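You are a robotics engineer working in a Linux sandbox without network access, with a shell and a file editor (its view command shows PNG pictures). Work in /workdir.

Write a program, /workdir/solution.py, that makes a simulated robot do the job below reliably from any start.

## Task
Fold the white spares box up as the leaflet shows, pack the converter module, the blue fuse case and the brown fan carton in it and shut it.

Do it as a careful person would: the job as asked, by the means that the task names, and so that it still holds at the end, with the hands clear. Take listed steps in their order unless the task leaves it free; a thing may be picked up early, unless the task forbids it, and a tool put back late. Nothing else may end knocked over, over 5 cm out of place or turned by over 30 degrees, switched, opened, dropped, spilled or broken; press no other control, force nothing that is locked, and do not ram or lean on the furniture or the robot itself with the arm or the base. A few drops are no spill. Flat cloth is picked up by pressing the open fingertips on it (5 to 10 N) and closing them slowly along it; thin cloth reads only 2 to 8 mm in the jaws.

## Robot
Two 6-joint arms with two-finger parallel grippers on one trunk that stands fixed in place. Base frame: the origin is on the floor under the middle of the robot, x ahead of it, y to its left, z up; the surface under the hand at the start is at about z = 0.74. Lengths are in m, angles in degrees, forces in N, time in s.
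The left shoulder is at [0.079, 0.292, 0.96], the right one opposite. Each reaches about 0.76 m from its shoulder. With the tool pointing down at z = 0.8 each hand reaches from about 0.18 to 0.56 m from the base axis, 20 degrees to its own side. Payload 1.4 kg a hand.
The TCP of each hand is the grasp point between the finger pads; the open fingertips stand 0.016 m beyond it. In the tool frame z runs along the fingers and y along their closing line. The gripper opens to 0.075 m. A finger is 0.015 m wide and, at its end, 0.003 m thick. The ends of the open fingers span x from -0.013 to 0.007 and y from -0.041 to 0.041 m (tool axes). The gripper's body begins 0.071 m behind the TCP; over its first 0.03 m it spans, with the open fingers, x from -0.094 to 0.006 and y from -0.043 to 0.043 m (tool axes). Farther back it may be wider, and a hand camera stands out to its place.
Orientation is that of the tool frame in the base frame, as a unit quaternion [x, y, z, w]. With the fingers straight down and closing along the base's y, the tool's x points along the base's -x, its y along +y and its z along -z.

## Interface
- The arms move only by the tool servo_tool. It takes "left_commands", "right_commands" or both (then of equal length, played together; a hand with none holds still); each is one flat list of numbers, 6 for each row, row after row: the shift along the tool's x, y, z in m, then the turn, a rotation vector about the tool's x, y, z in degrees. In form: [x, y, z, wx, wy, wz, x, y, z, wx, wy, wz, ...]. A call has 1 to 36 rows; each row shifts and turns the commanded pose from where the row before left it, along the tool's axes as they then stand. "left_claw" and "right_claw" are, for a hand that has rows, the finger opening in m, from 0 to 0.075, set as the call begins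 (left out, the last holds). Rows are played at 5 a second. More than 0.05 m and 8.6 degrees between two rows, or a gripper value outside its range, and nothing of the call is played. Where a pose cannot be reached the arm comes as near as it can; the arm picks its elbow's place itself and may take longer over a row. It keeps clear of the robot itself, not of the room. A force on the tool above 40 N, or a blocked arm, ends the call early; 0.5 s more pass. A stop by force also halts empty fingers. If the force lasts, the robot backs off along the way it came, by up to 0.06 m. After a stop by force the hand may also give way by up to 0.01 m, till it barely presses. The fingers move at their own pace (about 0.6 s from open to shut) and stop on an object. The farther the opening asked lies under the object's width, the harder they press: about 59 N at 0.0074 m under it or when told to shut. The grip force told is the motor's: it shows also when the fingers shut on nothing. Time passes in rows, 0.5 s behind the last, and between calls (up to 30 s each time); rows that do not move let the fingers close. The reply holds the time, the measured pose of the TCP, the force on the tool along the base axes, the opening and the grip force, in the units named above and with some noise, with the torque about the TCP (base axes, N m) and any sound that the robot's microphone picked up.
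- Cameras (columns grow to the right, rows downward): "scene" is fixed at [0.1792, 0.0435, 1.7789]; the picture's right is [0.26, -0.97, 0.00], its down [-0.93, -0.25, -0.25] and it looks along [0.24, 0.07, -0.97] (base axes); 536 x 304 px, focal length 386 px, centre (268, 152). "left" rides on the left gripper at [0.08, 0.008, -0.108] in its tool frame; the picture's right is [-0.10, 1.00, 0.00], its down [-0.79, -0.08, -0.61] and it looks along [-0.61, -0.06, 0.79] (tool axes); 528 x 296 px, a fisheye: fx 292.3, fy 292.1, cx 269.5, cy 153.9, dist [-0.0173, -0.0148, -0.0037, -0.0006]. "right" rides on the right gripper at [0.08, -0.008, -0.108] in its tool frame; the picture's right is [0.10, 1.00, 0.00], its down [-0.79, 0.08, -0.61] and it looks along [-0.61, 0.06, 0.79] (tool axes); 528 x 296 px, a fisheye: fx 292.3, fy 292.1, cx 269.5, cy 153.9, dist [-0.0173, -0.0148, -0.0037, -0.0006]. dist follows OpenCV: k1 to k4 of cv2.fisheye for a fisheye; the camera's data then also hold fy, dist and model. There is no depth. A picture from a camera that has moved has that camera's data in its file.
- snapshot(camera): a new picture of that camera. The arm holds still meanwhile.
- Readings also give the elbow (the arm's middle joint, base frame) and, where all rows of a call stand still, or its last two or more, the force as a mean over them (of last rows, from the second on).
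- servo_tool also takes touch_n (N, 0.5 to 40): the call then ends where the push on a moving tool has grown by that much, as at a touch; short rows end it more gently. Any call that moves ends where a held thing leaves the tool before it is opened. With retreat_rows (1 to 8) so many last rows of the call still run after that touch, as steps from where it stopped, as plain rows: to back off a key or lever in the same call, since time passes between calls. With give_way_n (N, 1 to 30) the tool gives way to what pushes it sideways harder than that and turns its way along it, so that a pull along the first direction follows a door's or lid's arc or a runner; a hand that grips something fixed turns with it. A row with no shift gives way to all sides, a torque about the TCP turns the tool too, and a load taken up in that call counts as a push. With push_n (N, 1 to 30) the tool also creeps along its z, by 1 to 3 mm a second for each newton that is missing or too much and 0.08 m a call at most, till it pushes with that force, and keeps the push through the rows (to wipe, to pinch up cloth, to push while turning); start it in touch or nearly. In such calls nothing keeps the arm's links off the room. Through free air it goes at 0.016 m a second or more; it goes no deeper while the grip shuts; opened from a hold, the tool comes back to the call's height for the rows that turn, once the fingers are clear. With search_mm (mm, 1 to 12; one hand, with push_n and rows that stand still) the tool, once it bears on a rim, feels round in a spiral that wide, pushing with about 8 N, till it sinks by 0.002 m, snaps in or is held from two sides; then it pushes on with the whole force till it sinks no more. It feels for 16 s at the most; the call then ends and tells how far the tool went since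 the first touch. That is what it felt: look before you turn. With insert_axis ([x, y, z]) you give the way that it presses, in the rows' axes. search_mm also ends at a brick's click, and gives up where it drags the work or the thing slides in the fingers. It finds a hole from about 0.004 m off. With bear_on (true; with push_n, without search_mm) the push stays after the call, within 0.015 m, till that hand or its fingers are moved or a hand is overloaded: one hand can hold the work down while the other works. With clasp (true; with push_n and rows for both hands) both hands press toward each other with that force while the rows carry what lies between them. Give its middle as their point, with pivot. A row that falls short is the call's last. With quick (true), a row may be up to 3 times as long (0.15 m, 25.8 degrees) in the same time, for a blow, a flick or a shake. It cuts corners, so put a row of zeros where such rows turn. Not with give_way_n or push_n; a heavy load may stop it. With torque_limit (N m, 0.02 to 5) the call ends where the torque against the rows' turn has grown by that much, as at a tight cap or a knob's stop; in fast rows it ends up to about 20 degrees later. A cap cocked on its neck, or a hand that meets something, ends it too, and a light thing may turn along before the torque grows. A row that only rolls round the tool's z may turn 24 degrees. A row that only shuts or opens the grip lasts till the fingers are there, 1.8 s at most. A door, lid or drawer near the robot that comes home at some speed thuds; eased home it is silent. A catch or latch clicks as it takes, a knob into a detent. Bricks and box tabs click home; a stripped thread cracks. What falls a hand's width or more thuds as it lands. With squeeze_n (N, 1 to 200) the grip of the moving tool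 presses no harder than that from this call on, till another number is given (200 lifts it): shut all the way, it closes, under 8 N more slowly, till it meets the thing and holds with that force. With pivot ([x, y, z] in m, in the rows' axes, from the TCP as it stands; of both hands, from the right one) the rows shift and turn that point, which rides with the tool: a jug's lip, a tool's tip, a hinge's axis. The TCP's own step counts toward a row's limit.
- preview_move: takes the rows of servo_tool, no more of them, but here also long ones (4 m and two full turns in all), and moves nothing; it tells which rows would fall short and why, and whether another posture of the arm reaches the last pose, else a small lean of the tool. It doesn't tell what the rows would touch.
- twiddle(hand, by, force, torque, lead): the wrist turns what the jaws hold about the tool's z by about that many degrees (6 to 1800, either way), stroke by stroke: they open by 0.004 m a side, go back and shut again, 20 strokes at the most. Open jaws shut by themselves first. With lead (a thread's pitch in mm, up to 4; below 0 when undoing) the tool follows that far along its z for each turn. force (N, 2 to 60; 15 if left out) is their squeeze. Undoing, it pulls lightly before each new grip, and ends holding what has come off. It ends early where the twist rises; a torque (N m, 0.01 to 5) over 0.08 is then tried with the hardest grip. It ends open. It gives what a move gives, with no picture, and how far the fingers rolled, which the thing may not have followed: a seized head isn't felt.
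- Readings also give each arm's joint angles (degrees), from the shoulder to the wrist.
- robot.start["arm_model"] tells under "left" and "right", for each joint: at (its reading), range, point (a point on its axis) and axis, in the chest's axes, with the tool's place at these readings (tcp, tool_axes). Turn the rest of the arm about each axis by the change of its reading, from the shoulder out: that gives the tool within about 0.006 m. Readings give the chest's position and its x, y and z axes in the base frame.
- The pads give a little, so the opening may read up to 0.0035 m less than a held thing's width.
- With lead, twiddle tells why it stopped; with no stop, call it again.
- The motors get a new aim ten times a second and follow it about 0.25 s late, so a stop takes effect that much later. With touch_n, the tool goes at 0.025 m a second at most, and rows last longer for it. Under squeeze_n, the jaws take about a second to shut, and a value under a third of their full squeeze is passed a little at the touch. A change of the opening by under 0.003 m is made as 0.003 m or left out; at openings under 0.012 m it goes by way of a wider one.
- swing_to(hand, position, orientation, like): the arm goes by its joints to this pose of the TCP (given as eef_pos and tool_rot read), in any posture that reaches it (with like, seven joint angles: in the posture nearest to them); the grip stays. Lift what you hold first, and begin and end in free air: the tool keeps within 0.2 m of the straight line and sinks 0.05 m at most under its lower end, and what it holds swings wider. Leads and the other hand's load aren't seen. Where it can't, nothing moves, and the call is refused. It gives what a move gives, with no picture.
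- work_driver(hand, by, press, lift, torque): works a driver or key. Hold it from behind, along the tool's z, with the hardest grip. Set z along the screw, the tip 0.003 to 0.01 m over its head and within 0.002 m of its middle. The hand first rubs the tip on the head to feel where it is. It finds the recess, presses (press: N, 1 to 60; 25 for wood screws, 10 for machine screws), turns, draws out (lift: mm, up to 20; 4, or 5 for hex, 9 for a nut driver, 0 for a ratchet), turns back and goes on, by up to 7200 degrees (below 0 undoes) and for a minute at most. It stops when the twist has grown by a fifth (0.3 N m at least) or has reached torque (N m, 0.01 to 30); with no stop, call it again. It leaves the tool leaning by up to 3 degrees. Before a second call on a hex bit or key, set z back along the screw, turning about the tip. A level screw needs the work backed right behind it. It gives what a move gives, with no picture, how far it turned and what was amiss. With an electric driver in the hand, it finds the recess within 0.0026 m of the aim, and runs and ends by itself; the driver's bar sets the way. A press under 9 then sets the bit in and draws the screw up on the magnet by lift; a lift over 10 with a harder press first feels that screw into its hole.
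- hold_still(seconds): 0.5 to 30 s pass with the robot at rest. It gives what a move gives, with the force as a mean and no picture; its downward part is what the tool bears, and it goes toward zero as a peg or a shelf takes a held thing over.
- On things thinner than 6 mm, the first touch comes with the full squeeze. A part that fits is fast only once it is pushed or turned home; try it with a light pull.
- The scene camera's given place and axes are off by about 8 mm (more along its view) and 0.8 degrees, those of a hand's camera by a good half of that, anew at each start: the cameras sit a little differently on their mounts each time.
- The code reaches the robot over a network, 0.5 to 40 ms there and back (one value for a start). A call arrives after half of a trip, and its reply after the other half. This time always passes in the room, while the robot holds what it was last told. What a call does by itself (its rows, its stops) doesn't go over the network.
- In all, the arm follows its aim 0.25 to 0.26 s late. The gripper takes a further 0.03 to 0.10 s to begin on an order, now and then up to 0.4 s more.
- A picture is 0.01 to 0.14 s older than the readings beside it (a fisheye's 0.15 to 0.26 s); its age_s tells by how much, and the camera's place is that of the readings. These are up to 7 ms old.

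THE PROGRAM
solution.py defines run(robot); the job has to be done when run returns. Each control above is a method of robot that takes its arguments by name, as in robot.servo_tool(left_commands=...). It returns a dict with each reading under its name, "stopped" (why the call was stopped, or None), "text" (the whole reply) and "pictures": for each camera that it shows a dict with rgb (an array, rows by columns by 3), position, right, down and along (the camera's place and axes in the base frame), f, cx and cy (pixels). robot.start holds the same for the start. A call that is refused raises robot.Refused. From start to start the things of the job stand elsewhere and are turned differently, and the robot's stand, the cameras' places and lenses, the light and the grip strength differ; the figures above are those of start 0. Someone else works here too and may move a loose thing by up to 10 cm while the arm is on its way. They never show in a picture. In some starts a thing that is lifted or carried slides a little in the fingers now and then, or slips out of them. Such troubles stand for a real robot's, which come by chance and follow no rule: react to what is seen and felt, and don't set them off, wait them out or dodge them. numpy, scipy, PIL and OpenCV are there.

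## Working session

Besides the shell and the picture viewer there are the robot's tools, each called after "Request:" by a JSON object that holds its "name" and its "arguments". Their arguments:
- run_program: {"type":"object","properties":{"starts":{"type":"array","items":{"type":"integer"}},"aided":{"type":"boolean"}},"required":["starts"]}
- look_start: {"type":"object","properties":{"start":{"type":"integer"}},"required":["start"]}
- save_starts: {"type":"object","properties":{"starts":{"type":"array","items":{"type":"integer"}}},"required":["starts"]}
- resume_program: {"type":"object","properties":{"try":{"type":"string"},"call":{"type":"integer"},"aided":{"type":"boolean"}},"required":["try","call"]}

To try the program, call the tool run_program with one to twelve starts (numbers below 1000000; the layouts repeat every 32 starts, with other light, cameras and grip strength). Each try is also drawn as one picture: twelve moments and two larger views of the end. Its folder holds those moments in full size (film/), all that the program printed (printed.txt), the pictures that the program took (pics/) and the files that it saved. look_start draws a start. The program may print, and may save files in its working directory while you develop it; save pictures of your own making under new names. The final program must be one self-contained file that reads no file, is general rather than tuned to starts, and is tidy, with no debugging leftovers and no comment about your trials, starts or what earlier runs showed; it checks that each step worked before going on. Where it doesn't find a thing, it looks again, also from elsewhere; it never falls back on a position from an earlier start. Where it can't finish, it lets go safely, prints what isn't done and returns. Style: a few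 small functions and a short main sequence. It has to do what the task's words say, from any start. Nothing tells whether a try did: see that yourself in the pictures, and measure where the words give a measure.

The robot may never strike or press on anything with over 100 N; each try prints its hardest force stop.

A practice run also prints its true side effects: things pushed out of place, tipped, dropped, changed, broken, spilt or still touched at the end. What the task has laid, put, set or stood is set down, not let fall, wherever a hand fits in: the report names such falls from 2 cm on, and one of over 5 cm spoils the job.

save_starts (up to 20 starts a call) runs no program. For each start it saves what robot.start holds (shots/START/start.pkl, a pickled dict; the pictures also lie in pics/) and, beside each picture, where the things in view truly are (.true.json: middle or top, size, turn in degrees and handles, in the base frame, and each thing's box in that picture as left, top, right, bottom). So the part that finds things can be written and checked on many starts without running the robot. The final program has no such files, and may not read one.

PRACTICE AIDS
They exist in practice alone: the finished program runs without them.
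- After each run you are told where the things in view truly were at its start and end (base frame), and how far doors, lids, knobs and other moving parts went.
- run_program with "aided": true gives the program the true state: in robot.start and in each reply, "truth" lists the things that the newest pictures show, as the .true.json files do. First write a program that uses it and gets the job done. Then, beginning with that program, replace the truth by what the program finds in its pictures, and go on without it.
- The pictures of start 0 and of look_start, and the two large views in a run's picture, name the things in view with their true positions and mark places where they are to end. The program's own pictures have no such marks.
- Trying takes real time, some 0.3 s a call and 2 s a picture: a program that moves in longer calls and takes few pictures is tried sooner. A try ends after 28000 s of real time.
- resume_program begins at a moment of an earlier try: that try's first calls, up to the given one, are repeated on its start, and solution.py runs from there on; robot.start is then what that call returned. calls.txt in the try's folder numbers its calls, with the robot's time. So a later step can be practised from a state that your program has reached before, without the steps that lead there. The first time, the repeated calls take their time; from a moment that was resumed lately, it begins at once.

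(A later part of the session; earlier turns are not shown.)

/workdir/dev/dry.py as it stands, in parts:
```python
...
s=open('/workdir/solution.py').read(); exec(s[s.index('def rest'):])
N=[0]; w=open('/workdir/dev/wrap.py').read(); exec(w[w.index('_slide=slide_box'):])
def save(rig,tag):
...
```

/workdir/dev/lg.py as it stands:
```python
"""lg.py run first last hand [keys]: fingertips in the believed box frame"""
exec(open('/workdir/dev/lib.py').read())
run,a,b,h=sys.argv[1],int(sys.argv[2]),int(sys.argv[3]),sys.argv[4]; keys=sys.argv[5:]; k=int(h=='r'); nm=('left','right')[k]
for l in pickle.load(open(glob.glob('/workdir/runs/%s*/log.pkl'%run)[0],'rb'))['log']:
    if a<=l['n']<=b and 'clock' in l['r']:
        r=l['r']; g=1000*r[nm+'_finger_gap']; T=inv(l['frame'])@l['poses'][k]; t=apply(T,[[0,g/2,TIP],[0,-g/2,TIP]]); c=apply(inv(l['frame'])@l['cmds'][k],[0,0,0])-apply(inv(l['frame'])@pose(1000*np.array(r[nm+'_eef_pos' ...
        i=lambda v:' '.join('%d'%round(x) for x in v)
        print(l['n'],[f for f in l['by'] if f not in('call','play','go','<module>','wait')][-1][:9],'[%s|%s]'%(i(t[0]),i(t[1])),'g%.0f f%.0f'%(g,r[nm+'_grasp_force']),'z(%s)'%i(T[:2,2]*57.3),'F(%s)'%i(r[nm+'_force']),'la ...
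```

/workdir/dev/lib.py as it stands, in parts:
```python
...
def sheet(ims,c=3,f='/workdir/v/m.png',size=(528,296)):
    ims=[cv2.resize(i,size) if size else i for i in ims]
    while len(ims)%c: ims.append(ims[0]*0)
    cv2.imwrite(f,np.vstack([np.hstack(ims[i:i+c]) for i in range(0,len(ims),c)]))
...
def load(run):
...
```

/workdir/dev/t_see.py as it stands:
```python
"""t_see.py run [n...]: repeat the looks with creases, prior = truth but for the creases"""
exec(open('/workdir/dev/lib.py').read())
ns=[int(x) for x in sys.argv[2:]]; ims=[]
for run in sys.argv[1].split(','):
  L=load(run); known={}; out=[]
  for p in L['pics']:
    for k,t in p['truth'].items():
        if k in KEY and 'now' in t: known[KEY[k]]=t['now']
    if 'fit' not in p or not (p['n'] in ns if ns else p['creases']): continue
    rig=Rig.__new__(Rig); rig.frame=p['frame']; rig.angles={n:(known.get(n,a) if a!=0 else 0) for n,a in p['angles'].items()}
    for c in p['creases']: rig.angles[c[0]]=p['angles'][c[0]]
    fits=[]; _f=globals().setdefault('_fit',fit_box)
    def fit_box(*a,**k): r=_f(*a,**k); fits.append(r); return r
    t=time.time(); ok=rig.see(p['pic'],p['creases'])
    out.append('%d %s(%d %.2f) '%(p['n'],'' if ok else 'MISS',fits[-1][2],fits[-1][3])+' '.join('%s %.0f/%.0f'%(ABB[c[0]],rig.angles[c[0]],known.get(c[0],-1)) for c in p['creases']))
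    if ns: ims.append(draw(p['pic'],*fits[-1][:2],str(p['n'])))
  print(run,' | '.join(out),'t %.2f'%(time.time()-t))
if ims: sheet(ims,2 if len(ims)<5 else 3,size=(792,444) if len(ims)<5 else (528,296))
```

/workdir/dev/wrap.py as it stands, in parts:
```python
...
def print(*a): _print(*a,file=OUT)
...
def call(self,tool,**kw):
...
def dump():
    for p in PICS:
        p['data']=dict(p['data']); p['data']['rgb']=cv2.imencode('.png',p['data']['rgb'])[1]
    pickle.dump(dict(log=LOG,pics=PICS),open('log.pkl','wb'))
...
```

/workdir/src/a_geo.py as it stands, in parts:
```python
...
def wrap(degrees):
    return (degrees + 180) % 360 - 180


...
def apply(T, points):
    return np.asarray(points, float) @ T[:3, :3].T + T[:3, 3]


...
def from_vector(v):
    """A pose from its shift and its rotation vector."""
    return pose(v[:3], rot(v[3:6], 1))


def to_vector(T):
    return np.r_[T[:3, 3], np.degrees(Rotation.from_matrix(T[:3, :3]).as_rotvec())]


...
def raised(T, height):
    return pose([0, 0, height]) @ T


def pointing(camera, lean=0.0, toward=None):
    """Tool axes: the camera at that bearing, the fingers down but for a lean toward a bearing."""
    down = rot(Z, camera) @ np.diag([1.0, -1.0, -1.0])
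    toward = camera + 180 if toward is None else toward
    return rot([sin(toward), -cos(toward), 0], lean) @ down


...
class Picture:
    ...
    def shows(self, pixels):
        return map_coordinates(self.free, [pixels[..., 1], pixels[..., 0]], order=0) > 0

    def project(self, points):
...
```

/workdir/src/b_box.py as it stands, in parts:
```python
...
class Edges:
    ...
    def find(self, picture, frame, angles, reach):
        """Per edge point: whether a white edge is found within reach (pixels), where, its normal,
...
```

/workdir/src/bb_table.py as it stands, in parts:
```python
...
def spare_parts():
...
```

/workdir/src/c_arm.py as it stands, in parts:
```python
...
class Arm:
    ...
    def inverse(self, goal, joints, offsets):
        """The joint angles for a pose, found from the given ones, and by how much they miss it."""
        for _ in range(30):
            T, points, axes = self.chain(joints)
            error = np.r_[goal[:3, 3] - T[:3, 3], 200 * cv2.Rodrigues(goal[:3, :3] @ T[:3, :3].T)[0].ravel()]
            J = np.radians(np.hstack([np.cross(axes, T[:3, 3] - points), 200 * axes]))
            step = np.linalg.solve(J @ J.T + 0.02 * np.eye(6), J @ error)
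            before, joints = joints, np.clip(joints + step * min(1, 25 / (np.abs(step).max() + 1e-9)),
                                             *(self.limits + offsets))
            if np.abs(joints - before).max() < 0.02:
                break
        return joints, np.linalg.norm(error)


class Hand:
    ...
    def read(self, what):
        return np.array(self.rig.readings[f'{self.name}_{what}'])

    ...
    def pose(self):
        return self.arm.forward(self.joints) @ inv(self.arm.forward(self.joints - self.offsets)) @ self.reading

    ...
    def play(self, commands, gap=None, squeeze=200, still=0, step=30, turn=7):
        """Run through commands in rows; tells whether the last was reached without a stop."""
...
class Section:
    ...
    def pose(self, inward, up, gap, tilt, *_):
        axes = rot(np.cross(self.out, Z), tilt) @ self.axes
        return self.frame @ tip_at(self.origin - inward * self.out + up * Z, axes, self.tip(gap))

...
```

View /workdir/v/m.png

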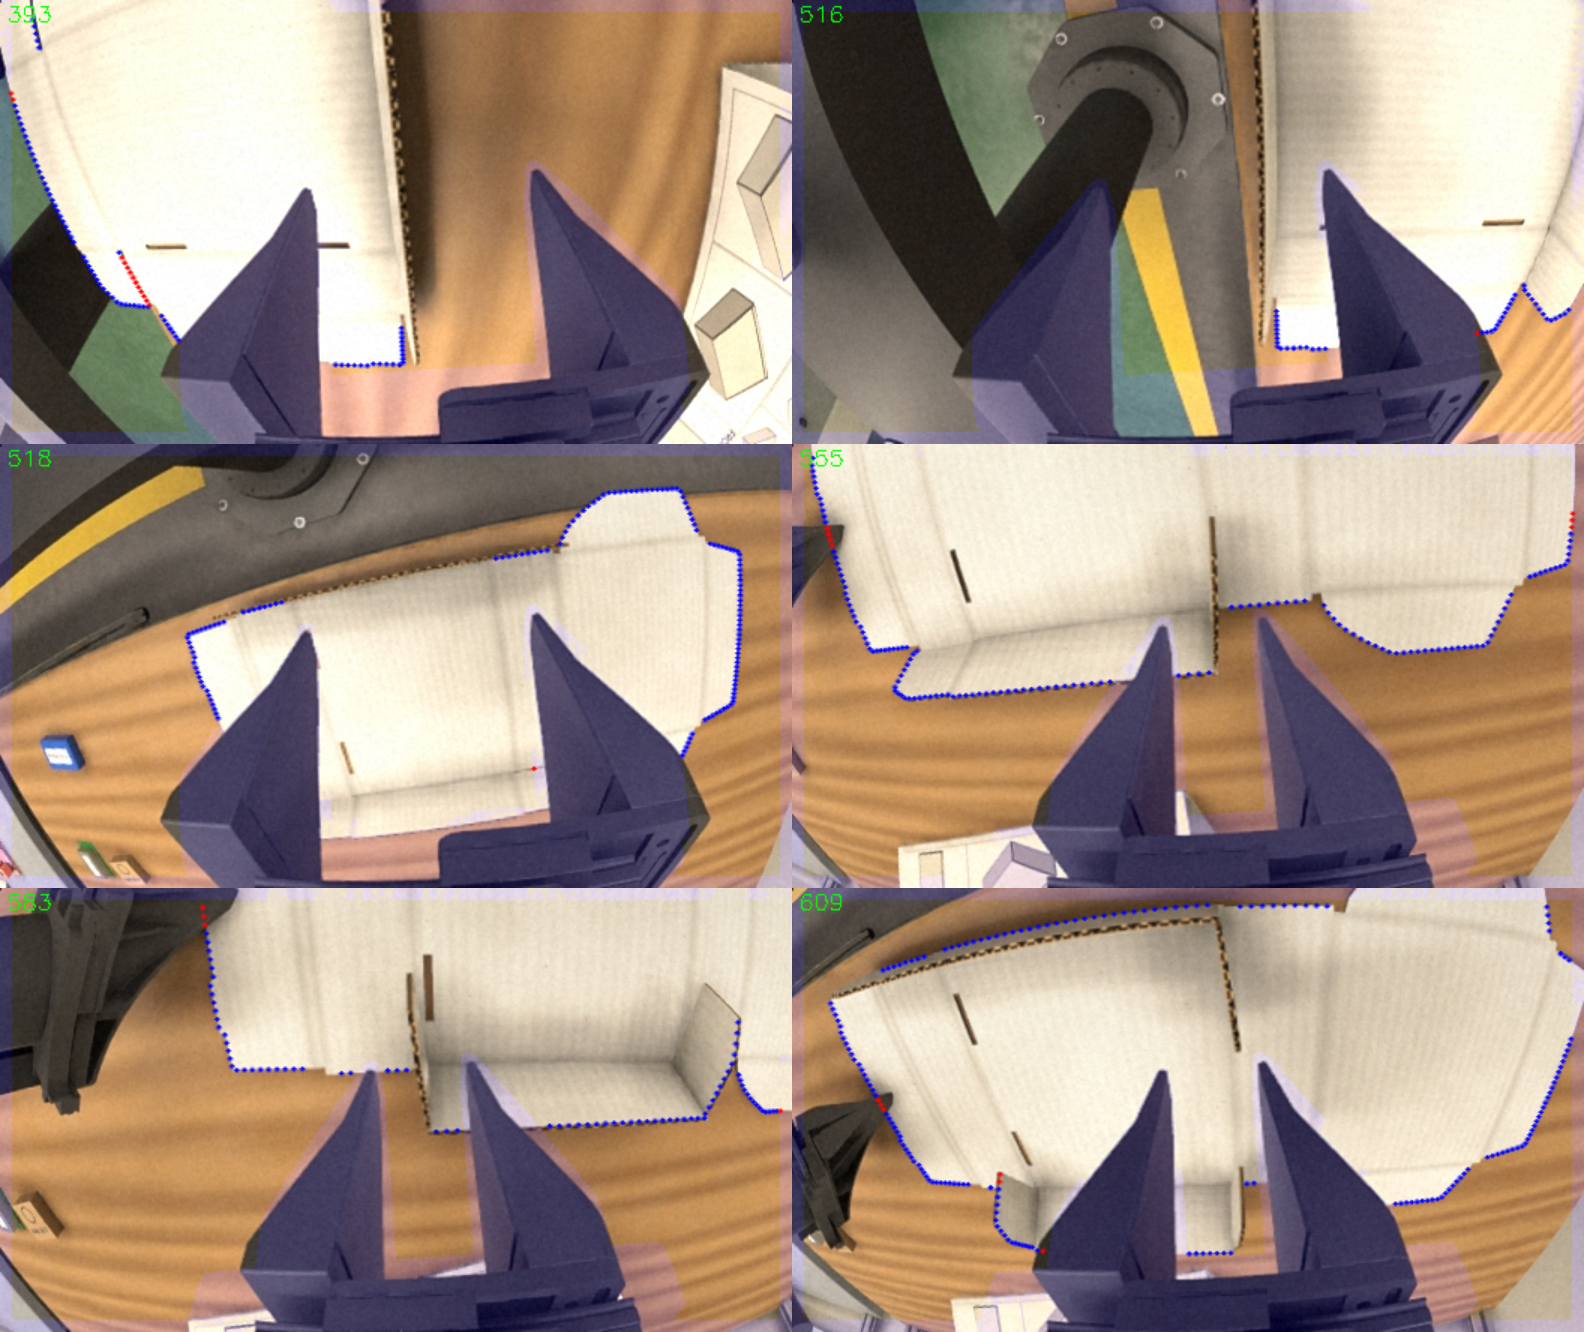

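```bash
cd /workdir; sed -i 's/t=time.time(); ok/t0=time.time(); ok/; s/time.time()-t))/time.time()-t0))/' dev/t_see.py; python3 dev/lg.py 081_start22 238 309 l sR; echo; python3 dev/lg.py 081_start22 449 464 l sL
```

```text
238 settle [160 1 9|85 1 15] g75 f0 z(-5 0) F(-3 0 0) lag3 sR0 
239 settle [162 1 5|88 1 11] g75 f0 z(-5 0) F(-1 0 0) lag2 sR0 
240 ratchet [165 -1 0|90 -1 5] g74 f0 z(-4 0) F(-2 0 6) lag12 sR0 
241 ratchet [162 -1 0|95 -1 4] g67 f0 z(-3 -1) F(0 -1 6) lag13 sR0 
242 ratchet [162 -2 -2|95 -2 1] g67 f1 z(-3 -1) F(-1 0 22) lag63 sR0 
243 ratchet [153 -2 -3|96 -2 1] g58 f14 z(-3 -1) F(-1 0 21) lag62 sR0 
244 ratchet [124 -3 18|94 -3 -1] g35 f0 z(32 -1) F(-1 -2 22) lag126 sR11 
245 ratchet [98 -2 -1|98 -2 -1] g0 f26 z(30 -1) F(-2 0 20) lag112 sR11 
246 ratchet [110 -4 8|103 -4 2] g9 f0 z(34 -2) F(1 0 8) lag60 sR11 
247 ratchet [171 -2 36|104 -2 3] g74 f0 z(25 0) F(0 0 4) lag28 sR11 
248 ratchet [176 1 13|101 1 12] g75 f0 z(1 0) F(-1 1 0) lag3 sR11 
249 leave [153 4 78|78 3 78] g75 f0 z(0 0) F(2 1 -1) lag4 sR11 
251 settle [162 3 15|87 2 15] g75 f0 z(0 0) F(-2 1 0) lag4 sR11 
252 settle [162 1 12|87 1 12] g75 f0 z(0 0) F(-2 0 1) lag4 sR11 
253 ratchet [162 1 3|87 1 2] g75 f0 z(0 0) F(-1 0 3) lag11 sR11 
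254 ratchet [156 1 2|90 1 2] g67 f0 z(0 0) F(1 0 4) lag11 sR11 
255 ratchet [155 -1 1|88 -1 0] g67 f0 z(1 -1) F(1 0 22) lag64 sR11 
256 ratchet [153 -1 1|90 -1 0] g62 f9 z(1 -1) F(0 1 22) lag65 sR12 
257 ratchet [141 1 37|98 1 6] g53 f0 z(34 0) F(1 -1 2) lag141 sR22 STOP
258 ratchet [138 0 35|95 0 4] g53 f0 z(33 0) F(0 0 2) lag4 sR22 
259 ratchet [144 -3 38|93 -3 2] g62 f0 z(33 -1) F(-1 1 12) lag53 sR22 
260 ratchet [163 -2 34|95 -1 2] g75 f0 z(24 0) F(-1 1 9) lag25 sR22 
261 ratchet [165 -2 5|90 -1 7] g75 f0 z(-2 0) F(-1 0 1) lag9 sR22 
262 leave [144 1 66|70 2 70] g75 f0 z(-3 0) F(2 0 0) lag14 sR22 
264 settle [150 1 8|75 1 10] g75 f0 z(-2 0) F(-3 0 3) lag9 sR7 
265 settle [151 0 7|76 0 9] g75 f0 z(-2 0) F(-2 1 2) lag14 sR6 
266 settle [154 0 8|79 0 9] g75 f0 z(-1 0) F(0 -1 0) lag17 sR6 
267 settle [156 -2 9|82 -2 10] g75 f0 z(-1 0) F(3 0 -1) lag18 sR7 
268 settle [158 1 9|84 0 10] g75 f0 z(0 0) F(0 -1 1) lag18 sR7 
269 ratchet [160 -1 4|85 -1 3] g75 f0 z(1 0) F(-3 1 3) lag11 sR2 
270 ratchet [157 0 4|90 -1 3] g67 f0 z(1 0) F(1 -1 5) lag8 sR2 
271 ratchet [156 -2 3|88 -2 1] g67 f0 z(2 -1) F(1 -1 22) lag49 sR4 
272 ratchet [135 -2 1|89 -2 1] g45 f3 z(0 -1) F(-2 -2 23) lag46 sR2 
273 ratchet [85 -2 0|84 -2 -1] g2 f0 z(30 -1) F(1 0 19) lag95 sR12 
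274 ratchet [97 -2 8|97 -2 8] g0 f0 z(32 -1) F(1 -1 1) lag39 sR12 STOP
275 ratchet [163 -2 36|95 -2 4] g75 f0 z(25 -1) F(0 0 4) lag8 sR12 
276 ratchet [173 0 12|98 0 11] g75 f0 z(1 0) F(-2 0 0) lag16 sR12 
277 leave [141 2 62|67 2 66] g75 f0 z(-3 0) F(0 0 0) lag18 sR12 
279 settle [146 0 4|71 0 8] g75 f0 z(-3 0) F(1 0 2) lag15 sR2 
280 settle [156 2 7|81 2 8] g75 f0 z(-1 0) F(-3 0 1) lag17 sR4 
281 settle [159 1 7|84 1 8] g75 f0 z(-1 0) F(-1 0 1) lag20 sR5 
282 settle [159 0 8|85 0 9] g75 f0 z(0 0) F(3 0 0) lag21 sR6 
283 settle [160 0 9|85 0 10] g75 f0 z(0 0) F(-1 0 0) lag23 sR7 
284 ratchet [163 -1 4|88 -2 4] g75 f0 z(1 0) F(-1 0 3) lag12 sR3 
285 ratchet [161 -1 5|94 -2 3] g67 f0 z(1 -1) F(2 0 4) lag8 sR3 
286 ratchet [160 -3 3|92 -4 1] g67 f0 z(2 -1) F(0 0 21) lag49 sR3 
287 ratchet [127 -3 1|95 -4 1] g32 f7 z(0 0) F(-1 -1 20) lag45 sR0 
288 ratchet [88 -2 -2|88 -2 -2] g0 f42 z(31 -1) F(1 -1 18) lag102 sR10 
289 ratchet [102 -3 9|94 -3 3] g9 f0 z(33 -1) F(2 0 6) lag36 sR10 
290 ratchet [163 -1 36|95 -2 4] g75 f0 z(25 0) F(-1 0 3) lag3 sR10 
291 ratchet [174 -1 12|99 -1 11] g75 f0 z(1 0) F(-3 0 0) lag20 sR10 
292 leave [143 1 64|68 2 68] g75 f0 z(-3 0) F(1 0 0) lag16 sR10 
294 settle [147 1 4|72 1 8] g75 f0 z(-3 0) F(-5 1 2) lag15 sR1 
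295 settle [154 0 6|79 0 8] g75 f0 z(-2 0) F(-3 2 2) lag18 sR3 
296 settle [159 0 8|84 0 9] g75 f0 z(0 0) F(5 0 0) lag19 sR5 
297 settle [160 1 8|85 1 8] g75 f0 z(0 0) F(-1 1 0) lag21 sR5 
298 settle [160 1 8|85 1 9] g75 f0 z(0 0) F(-5 1 1) lag23 sR6 
299 ratchet [163 -1 4|88 -1 4] g75 f0 z(1 0) F(-2 1 2) lag12 sR2 
300 ratchet [159 -1 5|92 -1 4] g67 f0 z(1 0) F(2 -1 4) lag9 sR2 
301 ratchet [158 -2 3|91 -2 1] g67 f0 z(2 -1) F(-2 -1 22) lag53 sR4 
302 ratchet [137 -3 1|92 -3 1] g45 f3 z(0 0) F(-1 0 23) lag51 sR2 
303 ratchet [95 -2 4|87 -2 -1] g9 f0 z(30 0) F(-3 -1 21) lag102 sR10 
304 ratchet [98 -3 7|98 -3 7] g0 f0 z(32 0) F(1 0 0) lag110 sR10 STOP
305 ratchet [136 -12 58|129 -13 51] g10 f0 z(41 -1) F(3 0 -1) lag94 sR10 
306 ratchet [204 -17 131|148 -18 82] g75 f0 z(38 -1) F(0 0 0) lag100 sR10 
307 ratchet [231 -20 137|161 -20 110] g75 f0 z(20 -1) F(-3 1 0) lag106 sR10 
308 leave [182 -15 175|111 -14 152] g75 f0 z(17 -1) F(2 0 0) lag88 sR10 

449 settle [-101 -1 15|-176 -1 20] g75 f0 z(-4 -1) F(0 0 1) lag15 sL14 
450 settle [-92 -1 11|-167 -1 13] g75 f0 z(-2 0) F(0 0 1) lag16 sL14 
451 settle [-89 0 11|-164 0 12] g75 f0 z(-1 0) F(0 -1 2) lag17 sL14 
452 settle [-88 0 10|-163 0 11] g75 f0 z(0 0) F(1 0 0) lag18 sL14 
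453 settle [-88 0 11|-163 0 11] g75 f0 z(0 0) F(-1 1 0) lag19 sL14 
454 ratchet [-92 0 1|-166 0 2] g75 f0 z(-1 0) F(-1 0 2) lag16 sL14 
455 ratchet [-95 0 1|-162 0 2] g67 f0 z(-1 0) F(-2 0 3) lag18 sL14 
456 ratchet [-98 -1 0|-165 -1 2] g67 f0 z(-2 -1) F(-1 -1 20) lag28 sL14 
457 ratchet [-100 -1 0|-156 -1 2] g56 f9 z(-2 0) F(-1 0 21) lag29 sL15 
458 ratchet [-100 0 0|-140 0 30] g50 f7 z(-34 1) F(0 -1 29) lag95 sL52 
459 ratchet [-100 0 0|-141 0 30] g50 f7 z(-34 1) F(0 -1 29) lag95 sL52 
460 ratchet [-101 0 2|-149 0 37] g60 f0 z(-34 1) F(3 -3 15) lag48 sL27 
461 ratchet [-102 0 2|-168 1 34] g74 f0 z(-25 0) F(1 -2 10) lag28 sL27 
462 ratchet [-99 0 12|-174 0 12] g75 f0 z(0 0) F(1 1 -1) lag18 sL27 
463 leave [-92 2 77|-166 2 83] g75 f0 z(-4 0) F(1 0 -1) lag14 sL27 
```

```bash
cd /workdir; cp solution.py dev/full.py; cat > solution.py <<'E'
exec(open('/workdir/dev/wrap.py').read())
def run(robot):
    try: main(robot)
    except Trouble as t: print('TROUBLE',t)
    except Exception: print(traceback.format_exc())
    finally: dump()
def main(robot):
    rig=Rig(robot); h=rig.left; g=rig.right
    P=pose([400,300,900],pointing(90)); Q=pose([400,-300,900],pointing(180))
    def probe(tag):
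        o=[]
        for k,T in((h,P),(g,Q)):
            k.play([pose([-40,-40,40])@T@from_vector(np.array([0,0,0,8,8,8.]))],still=2); k.play([T],still=3); o.append(to_vector(inv(T)@k.reading))
        print(tag,*o)
    probe('plain'); probe('plain')
    r=rig.call('preview_move',left_commands=[0.01,0,0,0,0,0]); print(r['text'][:600])
    r=rig.call('preview_move',left_commands=[0,0,0.9,0,0,0]); print(r['text'][:900])
    probe('preview')
    def swing(k,T):
        t=rig.readings['clock']
        r=rig.call('swing_to',hand=k.name,position=(T[:3,3]/1000).tolist(),orientation=Rotation.from_matrix(T[:3,:3]).as_quat().tolist(),like=k.read('joint angles').tolist()); k.command=T
        print('swing',to_vector(inv(T)@k.reading),r['clock']-t,r['text'][:100].replace('\n',' '))
    swing(h,pose([30,20,30])@P); probe('swung')
    swing(h,h.reading); probe('swung on the spot')
    # a force stop on the table
    for i in range(2):
        h.play([pose([380,520,800],pointing(90,25,0))]); h.play([pose([380,520,660],pointing(90,25,0))],step=10)
        h.play([raised(h.reading,100)]); probe('after stop')
        swing(h,h.reading); probe('swung on the spot'); swing(g,g.reading); probe('both')
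E
cat last.sh
```

```text
cut -c1-${1:-220} $(ls -d /workdir/runs/*|tail -1)/printed.txt
```

Request:
{"name": "run_program", "arguments": {"starts": [0], "aided": true}}

```text
start 0: the program ran to its end; ended at 92 s after 58 calls; force stops 0; side effects: none; picture: runs/082_start0/film.png
truly, at the start (base frame, m): white spares box middle [0.415, 0.133, 0.741], turned -5.0 degrees; converter module middle [0.571, -0.081, 0.749], turned -130.0 degrees; white spares box inside top [0.415, 0.135, 0.743], turned -5.0 degrees; blue fuse case middle [0.406, -0.308, 0.749], turned -120.0 degrees; brown fan carton middle [0.434, -0.145, 0.749], turned 18.0 degrees; white spares box left side middle [0.287, 0.144, 0.741], turned to 0.0 degrees (shut 90.0, open 0.0); white spares box back wall middle [0.424, 0.241, 0.741], turned to -0.0 degrees (shut 90.0, open 0.0); white spares box left back ear middle [0.297, 0.251, 0.741], turned to 0.0 degrees (shut 90.0, open 0.0); white spares box front wall middle [0.406, 0.025, 0.741], turned to -0.0 degrees (shut 90.0, open 0.0); white spares box left front ear middle [0.278, 0.037, 0.741], turned to -0.0 degrees (shut 90.0, open 0.0); white spares box wall top middle [0.403, -0.005, 0.741], turned to -0.0 degrees (shut 90.0, open 0.0); white spares box right side middle [0.543, 0.122, 0.741], turned to 0.0 degrees (shut 90.0, open 0.0); white spares box lid middle [0.433, 0.344, 0.741], turned to 0.0 degrees (shut 90.0, open 0.0); white spares box left lid wing middle [0.317, 0.357, 0.741], turned to 0.0 degrees (shut 90.0, open 0.0); white spares box right back ear middle [0.552, 0.229, 0.741], turned to 0.0 degrees (shut 90.0, open 0.0); white spares box inner wall middle [0.4, -0.034, 0.741], turned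 to -0.0 degrees (shut 90.0, open 0.0)
truly, at the end (base frame, m): white spares box middle [0.415, 0.133, 0.741], turned -5.0 degrees; converter module middle [0.571, -0.081, 0.749], turned -130.0 degrees; white spares box inside top [0.415, 0.135, 0.743], turned -5.0 degrees; blue fuse case middle [0.406, -0.308, 0.749], turned -120.0 degrees; brown fan carton middle [0.434, -0.145, 0.749], turned 18.0 degrees; white spares box lid middle [0.433, 0.344, 0.741], turned to 0.0 degrees (shut 90.0, open 0.0); white spares box back wall middle [0.424, 0.241, 0.741], turned to -0.0 degrees (shut 90.0, open 0.0); white spares box left lid wing middle [0.317, 0.357, 0.741], turned to 0.0 degrees (shut 90.0, open 0.0); white spares box left back ear middle [0.297, 0.251, 0.741], turned to 0.0 degrees (shut 90.0, open 0.0); white spares box lid flap middle [0.442, 0.442, 0.741], turned to 0.0 degrees (shut 90.0, open 0.0); white spares box right lid wing middle [0.551, 0.337, 0.741], turned to 0.0 degrees (shut 90.0, open 0.0); white spares box right back ear middle [0.552, 0.229, 0.741], turned to 0.0 degrees (shut 90.0, open 0.0); white spares box left side middle [0.287, 0.144, 0.741], turned to 0.0 degrees (shut 90.0, open 0.0); white spares box right side middle [0.543, 0.122, 0.741], turned to 0.0 degrees (shut 90.0, open 0.0); white spares box inner wall middle [0.4, -0.034, 0.741], turned to -0.0 degrees (shut 90.0, open 0.0); white spares box front wall middle [0.406, 0.025, 0.741], turned to -0.0 degrees (shut 90.0, open 0.0)
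truly, parts that move: white spares box left side turns from 90 (shut) to 0 (open) degrees: 0 at the start, 0 to 0 on the way, 0 at the end; white spares box back wall turns from 90 (shut) to 0 (open) degrees: -0 at the start, -0 to -0 on the way, -0 at the end; white spares box left back ear turns from 90 (shut) to 0 (open) degrees: 0 at the start, 0 to 0 on the way, 0 at the end; white spares box front wall turns from 90 (shut) to 0 (open) degrees: -0 at the start, -0 to -0 on the way, -0 at the end; white spares box left front ear turns from 90 (shut) to 0 (open) degrees: -0 at the start, -0 to -0 on the way, -0 at the end; white spares box wall top turns from 90 (shut) to 0 (open) degrees: -0 at the start, -0 to -0 on the way, -0 at the end; white spares box right side turns from 90 (shut) to 0 (open) degrees: 0 at the start, 0 to 0 on the way, 0 at the end; white spares box lid turns from 90 (shut) to 0 (open) degrees: 0 at the start, 0 to 0 on the way, 0 at the end
```

```bash
cd /workdir; cut -c1-900 runs/082_start0/out.txt; python3 - <<'E'
import pickle
for l in pickle.load(open('/workdir/runs/081_start22/log.pkl','rb'))['log']:
    if l['r'].get('stopped'): print(l['n'],l['r']['stopped'][:400],[k for k in l['r'] if not k.startswith(('left_','right_','chest'))])
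E
```

```text
plain [-1.7  2.4 -3.6 -0.1  0.2 -0.2] [ 0.3 -2.  -3.3  0.3 -0.3  0.3]
plain [-0.4 -0.7 -2.4 -0.4  0.6 -0.2] [-0.4 -0.2 -1.2  0.2 -0.2  0.3]
every row is in reach
left hand would fall short: row 1 (row 1: joint 2 at its end (1 is at the shoulder); short by 0.361 m and 0.0 degrees; no clear posture reaches the last pose from here)
preview [ 0.   0.4 -2.7 -0.4  0.1 -0.2] [-0.8  0.3 -2.8  0.2 -0.2  0.3]
swing [-0.2 -0.5 -0.4 -0.2  0.2 -0.2] 0.8999999999999986 clock: 23.9 left_eef_pos: [0.4295, 0.3198, 0.9304] left_tool_rot: [0.706, 0.708, 0.003, 0.0] left_fo
swung [-0.1  1.  -2.1 -0.2  0.5 -0. ] [ 1.2 -1.9 -0.9  0.2 -0.1  0.2]
swing [-0.2 -0.1 -0.3  0.1  0.1  0.1] 0.6999999999999993 clock: 31.3 left_eef_pos: [0.4009, 0.2998, 0.9023] left_tool_rot: [0.707, 0.707, 0.004, -0.002] left
swung on the spot [-0.3  1.8 -2.2 -0.5  0.5 -0.1] [ 0.8 -1.1 -4.6  0.1 -0.1  0.6]
25 STOP left hand out of reach, approached as far as the arm canrow 9 (row 9: joint 6 at its end (1 is at the shoulder) ['<module>:74', 'run:3', 'main:27']
26 STOP left hand out of reach, approached as far as the arm canrow 4 (row 4: joint 6 at its end (1 is at the shoulder) ['<module>:74', 'run:3', 'main:27']
after stop [ 1.9 -0.3 -0.9  0.   0.2 -0.2] [-1.1 -0.7  3.1 -0.  -0.3 -0.3]
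swing [ 0.  -0.1 -0.2 -0.   0.2 -0. ] 0.7000000000000028 clock: 51.2 left_eef_pos: [0.3995, 0.3019, 0.901] left_tool_rot: [0.706, 0.708, 0.002, -0.002] left_
swung on the spot [ 0.4  0.6 -4.6 -0.4  0.2 -0.1] [-1.3  0.3  0.3 -0.  -0.2 -0.2]
swing [ 0.2 -0.3 -0.4  0.   0.1  0.1] 0.7000000000000028 clock: 58.5 left_eef_pos: [0.4005, 0.3005, 0.9044] left_tool_rot: [0.707, 0.708, 0.004, 0.001] left_
both [ 1.3  0.8 -1.4 -0.6  0.4 -0. ] [ 0.3 -1.8 -3.1  0.2 -0.2  0.1]
42 STOP left hand out of reach, approached as far as the arm canrow 9 (row 9: joint 6 at its end (1 is at the shoulder) ['<module>:74', 'run:3', 'main:27']
43 STOP left hand out of reach, approached as far as the arm canrow 4 (row 4: joint 6 at its end (1 is at the shoulder) ['<module>:74', 'run:3', 'main:27']
after stop [ 0.1 -1.  -3.3 -0.2  0.1 -0.1] [-2.   0.6  0.5  0.1 -0.1  0.1]
swing [-0.2 -0.1 -0.4  0.   0.   0. ] 0.7000000000000028 clock: 78.4 left_eef_pos: [0.3988, 0.3, 0.9035] left_tool_rot: [0.707, 0.708, 0.002, 0.001] left_for
swung on the spot [ 0.  -0.2 -4.3 -0.4  0.2  0.2] [-1.6  0.6  1.3  0.   0.2  0.2]
swing [ 0.  -0.2 -0.3  0.   0.   0. ] 0.6999999999999886 clock: 85.6 left_eef_pos: [0.3997, 0.3001, 0.9042] left_tool_rot: [0.708, 0.706, 0.004, 0.0] left_fo
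both [-0.6  0.8 -4.9 -0.3  0.5 -0. ] [ 0.9 -1.4 -3.6  0.2 -0.   0.3]
257 stopped in row 6 (left hand): the force on the tool passed its limit at 40 N (the readings are from after the stop); the commanded pose is now the measured one ['stopped', 'clock', "left joints allow a turn about the tool's z of", 'stops so far', 'stopped in row 6 (left hand)']
274 stopped in row 1 (left hand): the force on the tool passed its limit at 40 N (the readings are from after the stop); the commanded pose is now the measured one ['stopped', 'clock', "left joints allow a turn about the tool's z of", 'stops so far', 'stopped in row 1 (left hand)']
304 stopped (left hand): the force on the tool passed its limit at 40 N (the readings are from after the stop); the commanded pose is now the measured one ['stopped', 'clock', 'stops so far', 'stopped (left hand)']
353 stopped in row 2 (left hand): the force on the tool passed its limit at 40 N (the readings are from after the stop); the commanded pose is now the measured one ['stopped', 'clock', "left joints allow a turn about the tool's z of", 'stops so far', 'stopped in row 2 (left hand)']
385 stopped in row 2 (left hand): the arm was blocked (hand on something outside); the commanded pose is now the measured one ['stopped', 'clock', "left joints allow a turn about the tool's z of", 'stops so far', 'stopped in row 2 (left hand)']
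```

```bash
cd /workdir
python3 dev/lg.py 081_start22 465 515 l sL | awk 'NR>22' ; python3 dev/lg.py 081_start22 374 392 l sR
```

```text
488 ratchet [-90 -1 1|-152 0 3] g62 f0 z(-2 0) F(-3 -2 24) lag31 sL40 
489 ratchet [-93 0 1|-135 0 1] g42 f4 z(-1 0) F(0 0 20) lag34 sL58 
490 ratchet [-89 0 2|-98 0 8] g10 f5 z(-31 1) F(0 -1 24) lag85 sL123 
491 ratchet [-99 0 3|-101 0 4] g3 f18 z(-32 1) F(2 -2 26) lag88 sL125 
492 ratchet [-98 1 3|-108 1 10] g12 f0 z(-34 1) F(1 -3 15) lag57 sL115 
493 ratchet [-99 0 3|-166 1 36] g74 f0 z(-26 0) F(0 -1 12) lag33 sL74 
494 ratchet [-94 1 11|-168 1 12] g74 f0 z(-1 0) F(1 -1 -1) lag19 sL74 
495 leave [-92 1 78|-166 1 83] g74 f0 z(-4 0) F(0 -1 0) lag14 sL74 
497 settle [-71 -3 13|-146 -2 18] g74 f0 z(-4 -1) F(0 0 1) lag15 sL74 
498 settle [-62 -1 11|-136 -1 12] g74 f0 z(-1 0) F(0 -1 1) lag16 sL74 
499 settle [-61 1 10|-136 1 12] g74 f0 z(-1 0) F(-2 0 0) lag19 sL74 
500 settle [-56 1 12|-131 1 12] g74 f0 z(0 0) F(2 0 -1) lag18 sL74 
501 overfold [-60 1 2|-134 1 3] g74 f0 z(-1 0) F(-2 0 4) lag18 sL74 
502 overfold [-62 0 0|-137 -1 6] g74 f0 z(-5 0) F(-2 -2 22) lag32 sL74 
503 overfold [-62 0 0|-116 0 6] g54 f0 z(-6 1) F(-3 -2 24) lag30 sL81 
504 overfold [-61 0 0|-109 0 16] g50 f0 z(-18 1) F(-1 -2 25) lag46 sL95 
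505 overfold [-60 0 1|-101 0 23] g46 f0 z(-28 1) F(-2 -2 25) lag74 sL107 
506 overfold [-60 0 1|-94 0 20] g39 f0 z(-28 1) F(-2 0 26) lag77 sL115 
507 overfold [-60 0 1|-90 0 17] g34 f0 z(-28 1) F(-1 -2 26) lag78 sL124 
508 overfold [-60 0 1|-86 0 15] g29 f2 z(-28 1) F(1 -2 26) lag77 sL135 
509 overfold [-60 0 1|-86 1 15] g29 f1 z(-28 1) F(1 -2 26) lag77 sL135 
510 overfold [-61 0 1|-93 1 19] g36 f0 z(-28 1) F(0 -1 18) lag54 sL119 
511 overfold [-61 0 2|-104 1 25] g49 f0 z(-28 0) F(1 -2 19) lag52 sL103 
512 overfold [-62 0 1|-120 0 23] g62 f0 z(-20 0) F(2 -2 18) lag36 sL83 
513 overfold [-63 -1 1|-137 -1 9] g74 f0 z(-7 0) F(0 -1 15) lag18 sL80 
514 overfold [-56 2 22|-131 2 22] g74 f0 z(0 0) F(1 -1 0) lag18 sL80 
515 leave [-92 1 78|-166 2 84] g74 f0 z(-5 0) F(0 1 -1) lag14 sL80 
374 settle [125 2 6|50 2 9] g75 f0 z(-2 0) F(1 0 0) lag7 sR73 
375 settle [127 2 7|52 2 8] g75 f0 z(-1 0) F(3 0 0) lag11 sR73 
376 settle [129 -1 10|54 -1 11] g75 f0 z(0 0) F(-2 1 -1) lag11 sR73 
377 settle [131 -1 12|56 -1 12] g75 f0 z(0 0) F(2 0 -1) lag10 sR73 
378 overfold [129 -1 4|54 -1 3] g75 f0 z(1 0) F(-2 0 2) lag4 sR73 
379 overfold [127 -3 6|52 -3 1] g75 f0 z(4 -1) F(2 -1 21) lag53 sR73 
380 overfold [106 -3 6|53 -3 1] g53 f0 z(6 -1) F(2 0 20) lag57 sR89 
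381 overfold [100 -2 17|49 -3 1] g53 f0 z(17 -1) F(1 0 18) lag78 sR99 
382 overfold [89 -2 21|47 -3 -1] g48 f0 z(26 -1) F(4 1 18) lag98 sR112 
383 overfold [82 -2 17|47 -2 -1] g39 f0 z(27 -1) F(4 0 17) lag100 sR123 
384 overfold [78 -2 15|48 -2 -1] g34 f0 z(27 -2) F(4 2 15) lag102 sR133 
385 overfold [92 -3 26|68 -3 10] g29 f1 z(31 -1) F(1 0 0) lag122 sR113 STOP
386 overfold [87 -3 22|62 -3 7] g29 f1 z(29 -1) F(1 -1 1) lag6 sR109 
387 overfold [82 -4 18|50 -5 2] g36 f0 z(27 -1) F(3 0 9) lag56 sR106 
388 overfold [92 -4 25|49 -4 2] g49 f0 z(27 -1) F(2 0 8) lag54 sR90 
389 overfold [107 -3 22|49 -3 2] g62 f0 z(19 0) F(1 0 11) lag41 sR77 
390 overfold [125 -3 8|51 -3 1] g74 f0 z(5 0) F(-2 0 13) lag27 sR77 
391 overfold [118 0 14|43 1 17] g74 f0 z(-2 1) F(0 0 -1) lag25 sR77 
392 leave [138 -1 65|64 0 70] g74 f0 z(-4 0) F(-2 0 -1) lag17 sR77 
```

```bash
cd /workdir; cut -c1-200 runs/081_start6/out.txt | head -30; cut -c1-200 runs/081_start18/out.txt; cat > dev/t_p.py <<'E'
exec(open('/workdir/dev/lib.py').read())
L=load(sys.argv[1]); name=sys.argv[2]; ims=[]; part=[p for p in spare_parts() if name in p.name][0]
for p in L['pics']:
    t=p['truth'].get(part.name)
    if t and p['cam']=='right':
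        c=np.array(t['centre'])*1000; u=p['pic'].project(c+[0,0,9]).astype(int)
        if not p['pic'].shows(u[None].astype(float))[0]: continue
        part.pose=None; ok=part.find(p['pic'],np.r_[c[:2],TABLE],30)
        im=cv2.copyMakeBorder(p['data']['rgb'][:,:,::-1],60,60,60,60,0)[u[1]:u[1]+120,u[0]:u[0]+120].copy(); im=cv2.resize(im,(180,180))
        cv2.putText(im,'%d %d'%(p['n'],ok),(2,14),0,.5,(0,255,0),1); ims.append(im)
sheet(ims[:12],6,size=None)
E
python3 dev/t_p.py 081_start6 carton
```

```text
table 165.0 550.0
converter [501. -34.  88.]/[519. -32. -93.] blue [ 353. -171.   34.]/[ 361. -171. -147.] brown None/[375. -19. -35.]
## 29 survey t=62 real 42 
31 slide [361. 343. -28.] [310 290]
46 turn [321. 298. -30.] 30 True [363. 356.  -5.]
48 slide [357. 369. -11.] [310 290]
64 turn [322. 304. -14.] 14 True [315. 305.   0.]
65 slide [306. 308.  -2.] [380 250]
75 slide [365. 261.  -1.] [380 250]
## 85 shifted t=144 real 101 
TROUBLE the brown fan carton is not to be found
table 265.0 750.0
converter [655.  25.  85.]/[678.  30. -93.] blue [ 346. -140.   71.]/[ 359. -141. -110.] brown [ 484. -163.   -8.]/[ 497. -165.   82.]
## 29 survey t=62 real 42 
31 slide [445. 146. -29.] [395. 190.]
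47 turn [412. 174. -31.] 31 True [401. 178.  -6.]
57 turn [387. 183. -10.] 10 True [382. 183.   0.]
59 slide [375. 177.  -2.] [380 250]
68 slide [378. 234.   1.] [380 250]
## 77 shifted t=137 real 93 
80 drag converter module [663.  35.] [ 560. -245.]
TROUBLE the converter module is not to be found
```

View /workdir/v/m.png

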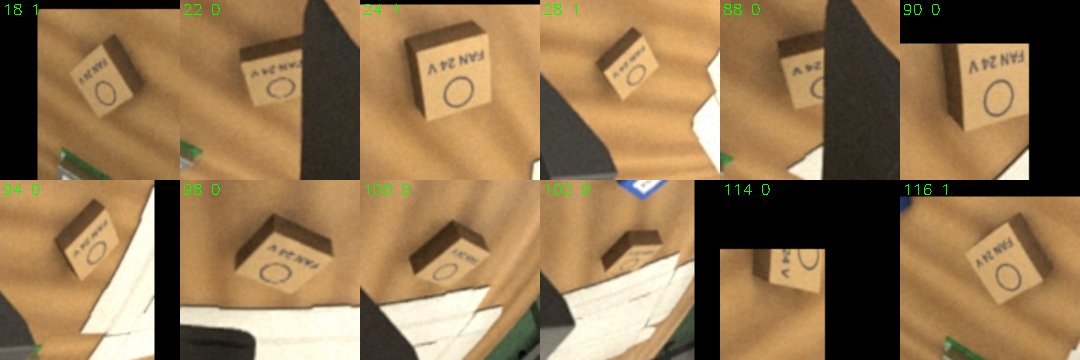

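```bash
cd /workdir; python3 - <<'E'
exec(open('/workdir/dev/lib.py').read())
L=load('081_start18')
for l in L['log']:
    if 78<=l['n']<=96 and 'clock' in l['r']:
        T=l['poses'][1]; print(l['n'],l['by'][-4:-1],apply(T,FINGERTIP),T[:3,2]*57.3,T[:3,0].round(2),l['r']['right_force'],l['r']['right_finger_gap'],l['r']['right_joint angles'])
for p in L['pics']:
    t=p['truth'].get('converter module')
    if t and p['n']>20: print(p['n'],t['centre'],t['yaw'],end=' | ')
E
python3 dev/t_p.py 081_start18 conv
```

```text
78 ['rest', 'park', 'travel'] [ 259.7 -460.   983.4] [ -0.1   0.1 -57.3] [-0.8  0.6  0. ] [0.0, 0.3, 0.3] 0.0749 [-38.7, 5.3, 0.0, 93.6, 78.0, 91.5, 1.9]
79 ['look_for', 'view', 'travel'] [574.6 -25.8 781.1] [ 20.2  11.2 -52.5] [-0.8 -0.4 -0.4] [3.5, 1.4, 0.6] 0.0749 [28.1, 69.4, 0.0, 36.8, 46.8, 91.1, 0.7]
81 ['drag', 'stroke', 'travel'] [660.1  33.1 816.7] [ 38.5  13.6 -40.2] [-0.3  0.9  0. ] [1.2, 0.2, 0.1] 0.0 [26.9, 63.8, 0.0, 56.4, 11.3, 96.7, 96.1]
82 ['stroke', 'settle', 'go'] [659.7  32.8 776.3] [ 38.4  13.5 -40.3] [-0.3  0.9 -0. ] [-0.3, -0.5, 0.9] 0.0 [26.9, 68.2, 0.0, 57.2, 6.4, 96.8, 96.2]
83 ['stroke', 'settle', 'go'] [660.7  31.5 772.8] [ 38.5  13.3 -40.3] [-0.3  0.9 -0. ] [3.7, 2.5, -1.3] 0.0 [26.8, 68.6, 0.0, 57.3, 5.7, 96.8, 96.2]
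84 ['drag', 'stroke', 'go'] [645.1  20.7 736.8] [ 35.3  11.8 -43.6] [-0.3  0.9 -0. ] [-2.5, -1.2, 6.1] 0.0 [26.6, 70.6, 0.0, 58.4, 7.6, 96.7, 95.9]
85 ['drag', 'stroke', 'go'] [ 540.7 -245.5  736.3] [ 35.3  13.9 -42.9] [-0.3  0.9  0. ] [0.5, 2.0, 2.1] 0.0 [-4.4, 44.5, 0.0, 117.0, -23.3, 74.7, 73.4]
86 ['drag', 'stroke', 'go'] [ 541.2 -246.6  735.5] [ 33.4  14.8 -44.1] [-0.3  0.9  0.1] [-6.3, 0.7, 5.3] 0.0 [-5.0, 45.0, 0.0, 114.3, -18.5, 73.4, 73.0]
87 ['drag', 'stroke', 'go'] [ 547.5 -250.5  735.2] [ 32.2  15.8 -44.7] [-0.3  0.9  0.1] [-6.0, 0.5, 5.7] 0.0 [-5.8, 46.2, 0.0, 110.7, -14.3, 72.2, 72.3]
88 ['drag', 'stroke', 'go'] [ 553.  -252.3  734.8] [ 31.7  15.9 -45. ] [-0.3  0.9  0.1] [-7.6, -0.8, 8.6] 0.0 [-6.0, 47.2, 0.0, 108.2, -12.1, 71.9, 72.2]
89 ['stroke', 'lift', 'go'] [ 549.6 -251.2  790.2] [ 31.3  16.1 -45.2] [-0.3  0.9  0.1] [0.4, -0.4, -0.9] 0.0 [-6.0, 37.8, 0.0, 108.6, -2.7, 71.8, 72.2]
90 ['look_for', 'view', 'travel'] [ 492.5 -259.5  820.6] [  0.2   0.4 -57.3] [-1.  -0.1 -0. ] [-1.2, -0.6, -0.4] 0.0 [5.4, 51.4, 0.0, 61.4, 63.7, 91.1, 0.3]
92 ['look_for', 'view', 'travel'] [ 326.4 -134.1  817.7] [ -0.2   0.3 -57.3] [-0.8 -0.5 -0. ] [0.4, 0.2, 0.0] 0.0 [32.1, 25.4, 0.0, 106.5, 44.8, 91.2, 0.1]
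94 ['look_for', 'view', 'travel'] [ 505.7 -126.7  804. ] [ 11.2   4.6 -56. ] [-0.9 -0.4 -0.2] [-0.5, -0.3, 0.4] 0.0 [21.4, 49.4, 0.0, 68.2, 46.9, 91.3, 0.2]
96 ['look_for', 'view', 'travel'] [535.2  -1.9 829. ] [ 19.8  12.8 -52.2] [-0.8 -0.5 -0.4] [-1.7, -0.8, -0.4] 0.0 [32.2, 57.3, 0.0, 49.6, 45.6, 91.1, 0.1]
22 [0.678, 0.03, 0.749] -93.0 | 24 [0.678, 0.03, 0.749] -93.0 | 26 [0.678, 0.03, 0.749] -93.0 | 28 [0.678, 0.03, 0.749] -93.0 | 31 [0.678, 0.03, 0.749] -93.0 | 40 [0.678, 0.03, 0.749] -93.0 | 49 [0.678, 0.03, 0.749] -93.0 | 59 [0.678, 0.03, 0.749] -93.0 | 68 [0.678, 0.03, 0.749] -93.0 | 77 [0.678, 0.03, 0.749] -93.0 | 80 [0.678, 0.03, 0.749] -93.0 | 91 [0.697, 0.111, 0.749] -91.0 | 93 [0.697, 0.111, 0.749] -91.0 | 95 [0.697, 0.111, 0.749] -91.0 | 97 [0.697, 0.111, 0.749] -91.0 | 99 [0.697, 0.111, 0.749] -91.0 | 101 [0.697, 0.111, 0.749] -91.0 | 103 [0.697, 0.111, 0.749] -91.0 | 105 [0.697, 0.111, 0.749] -91.0 | 107 [0.697, 0.111, 0.749] -91.0 | 109 [0.697, 0.111, 0.749] -91.0 | 111 [0.697, 0.111, 0.749] -91.0 | 113 [0.697, 0.111, 0.749] -91.0 | 115 [0.697, 0.111, 0.749] -91.0 | 117 [0.697, 0.111, 0.749] -91.0 | 119 [0.697, 0.111, 0.749] -91.0 | 121 [0.697, 0.111, 0.749] -91.0 | 123 [0.697, 0.111, 0.749] -91.0 | 125 [0.697, 0.111, 0.749] -91.0 | 127 [0.697, 0.111, 0.749] -91.0 | 129 [0.697, 0.111, 0.749] -91.0 | 
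```

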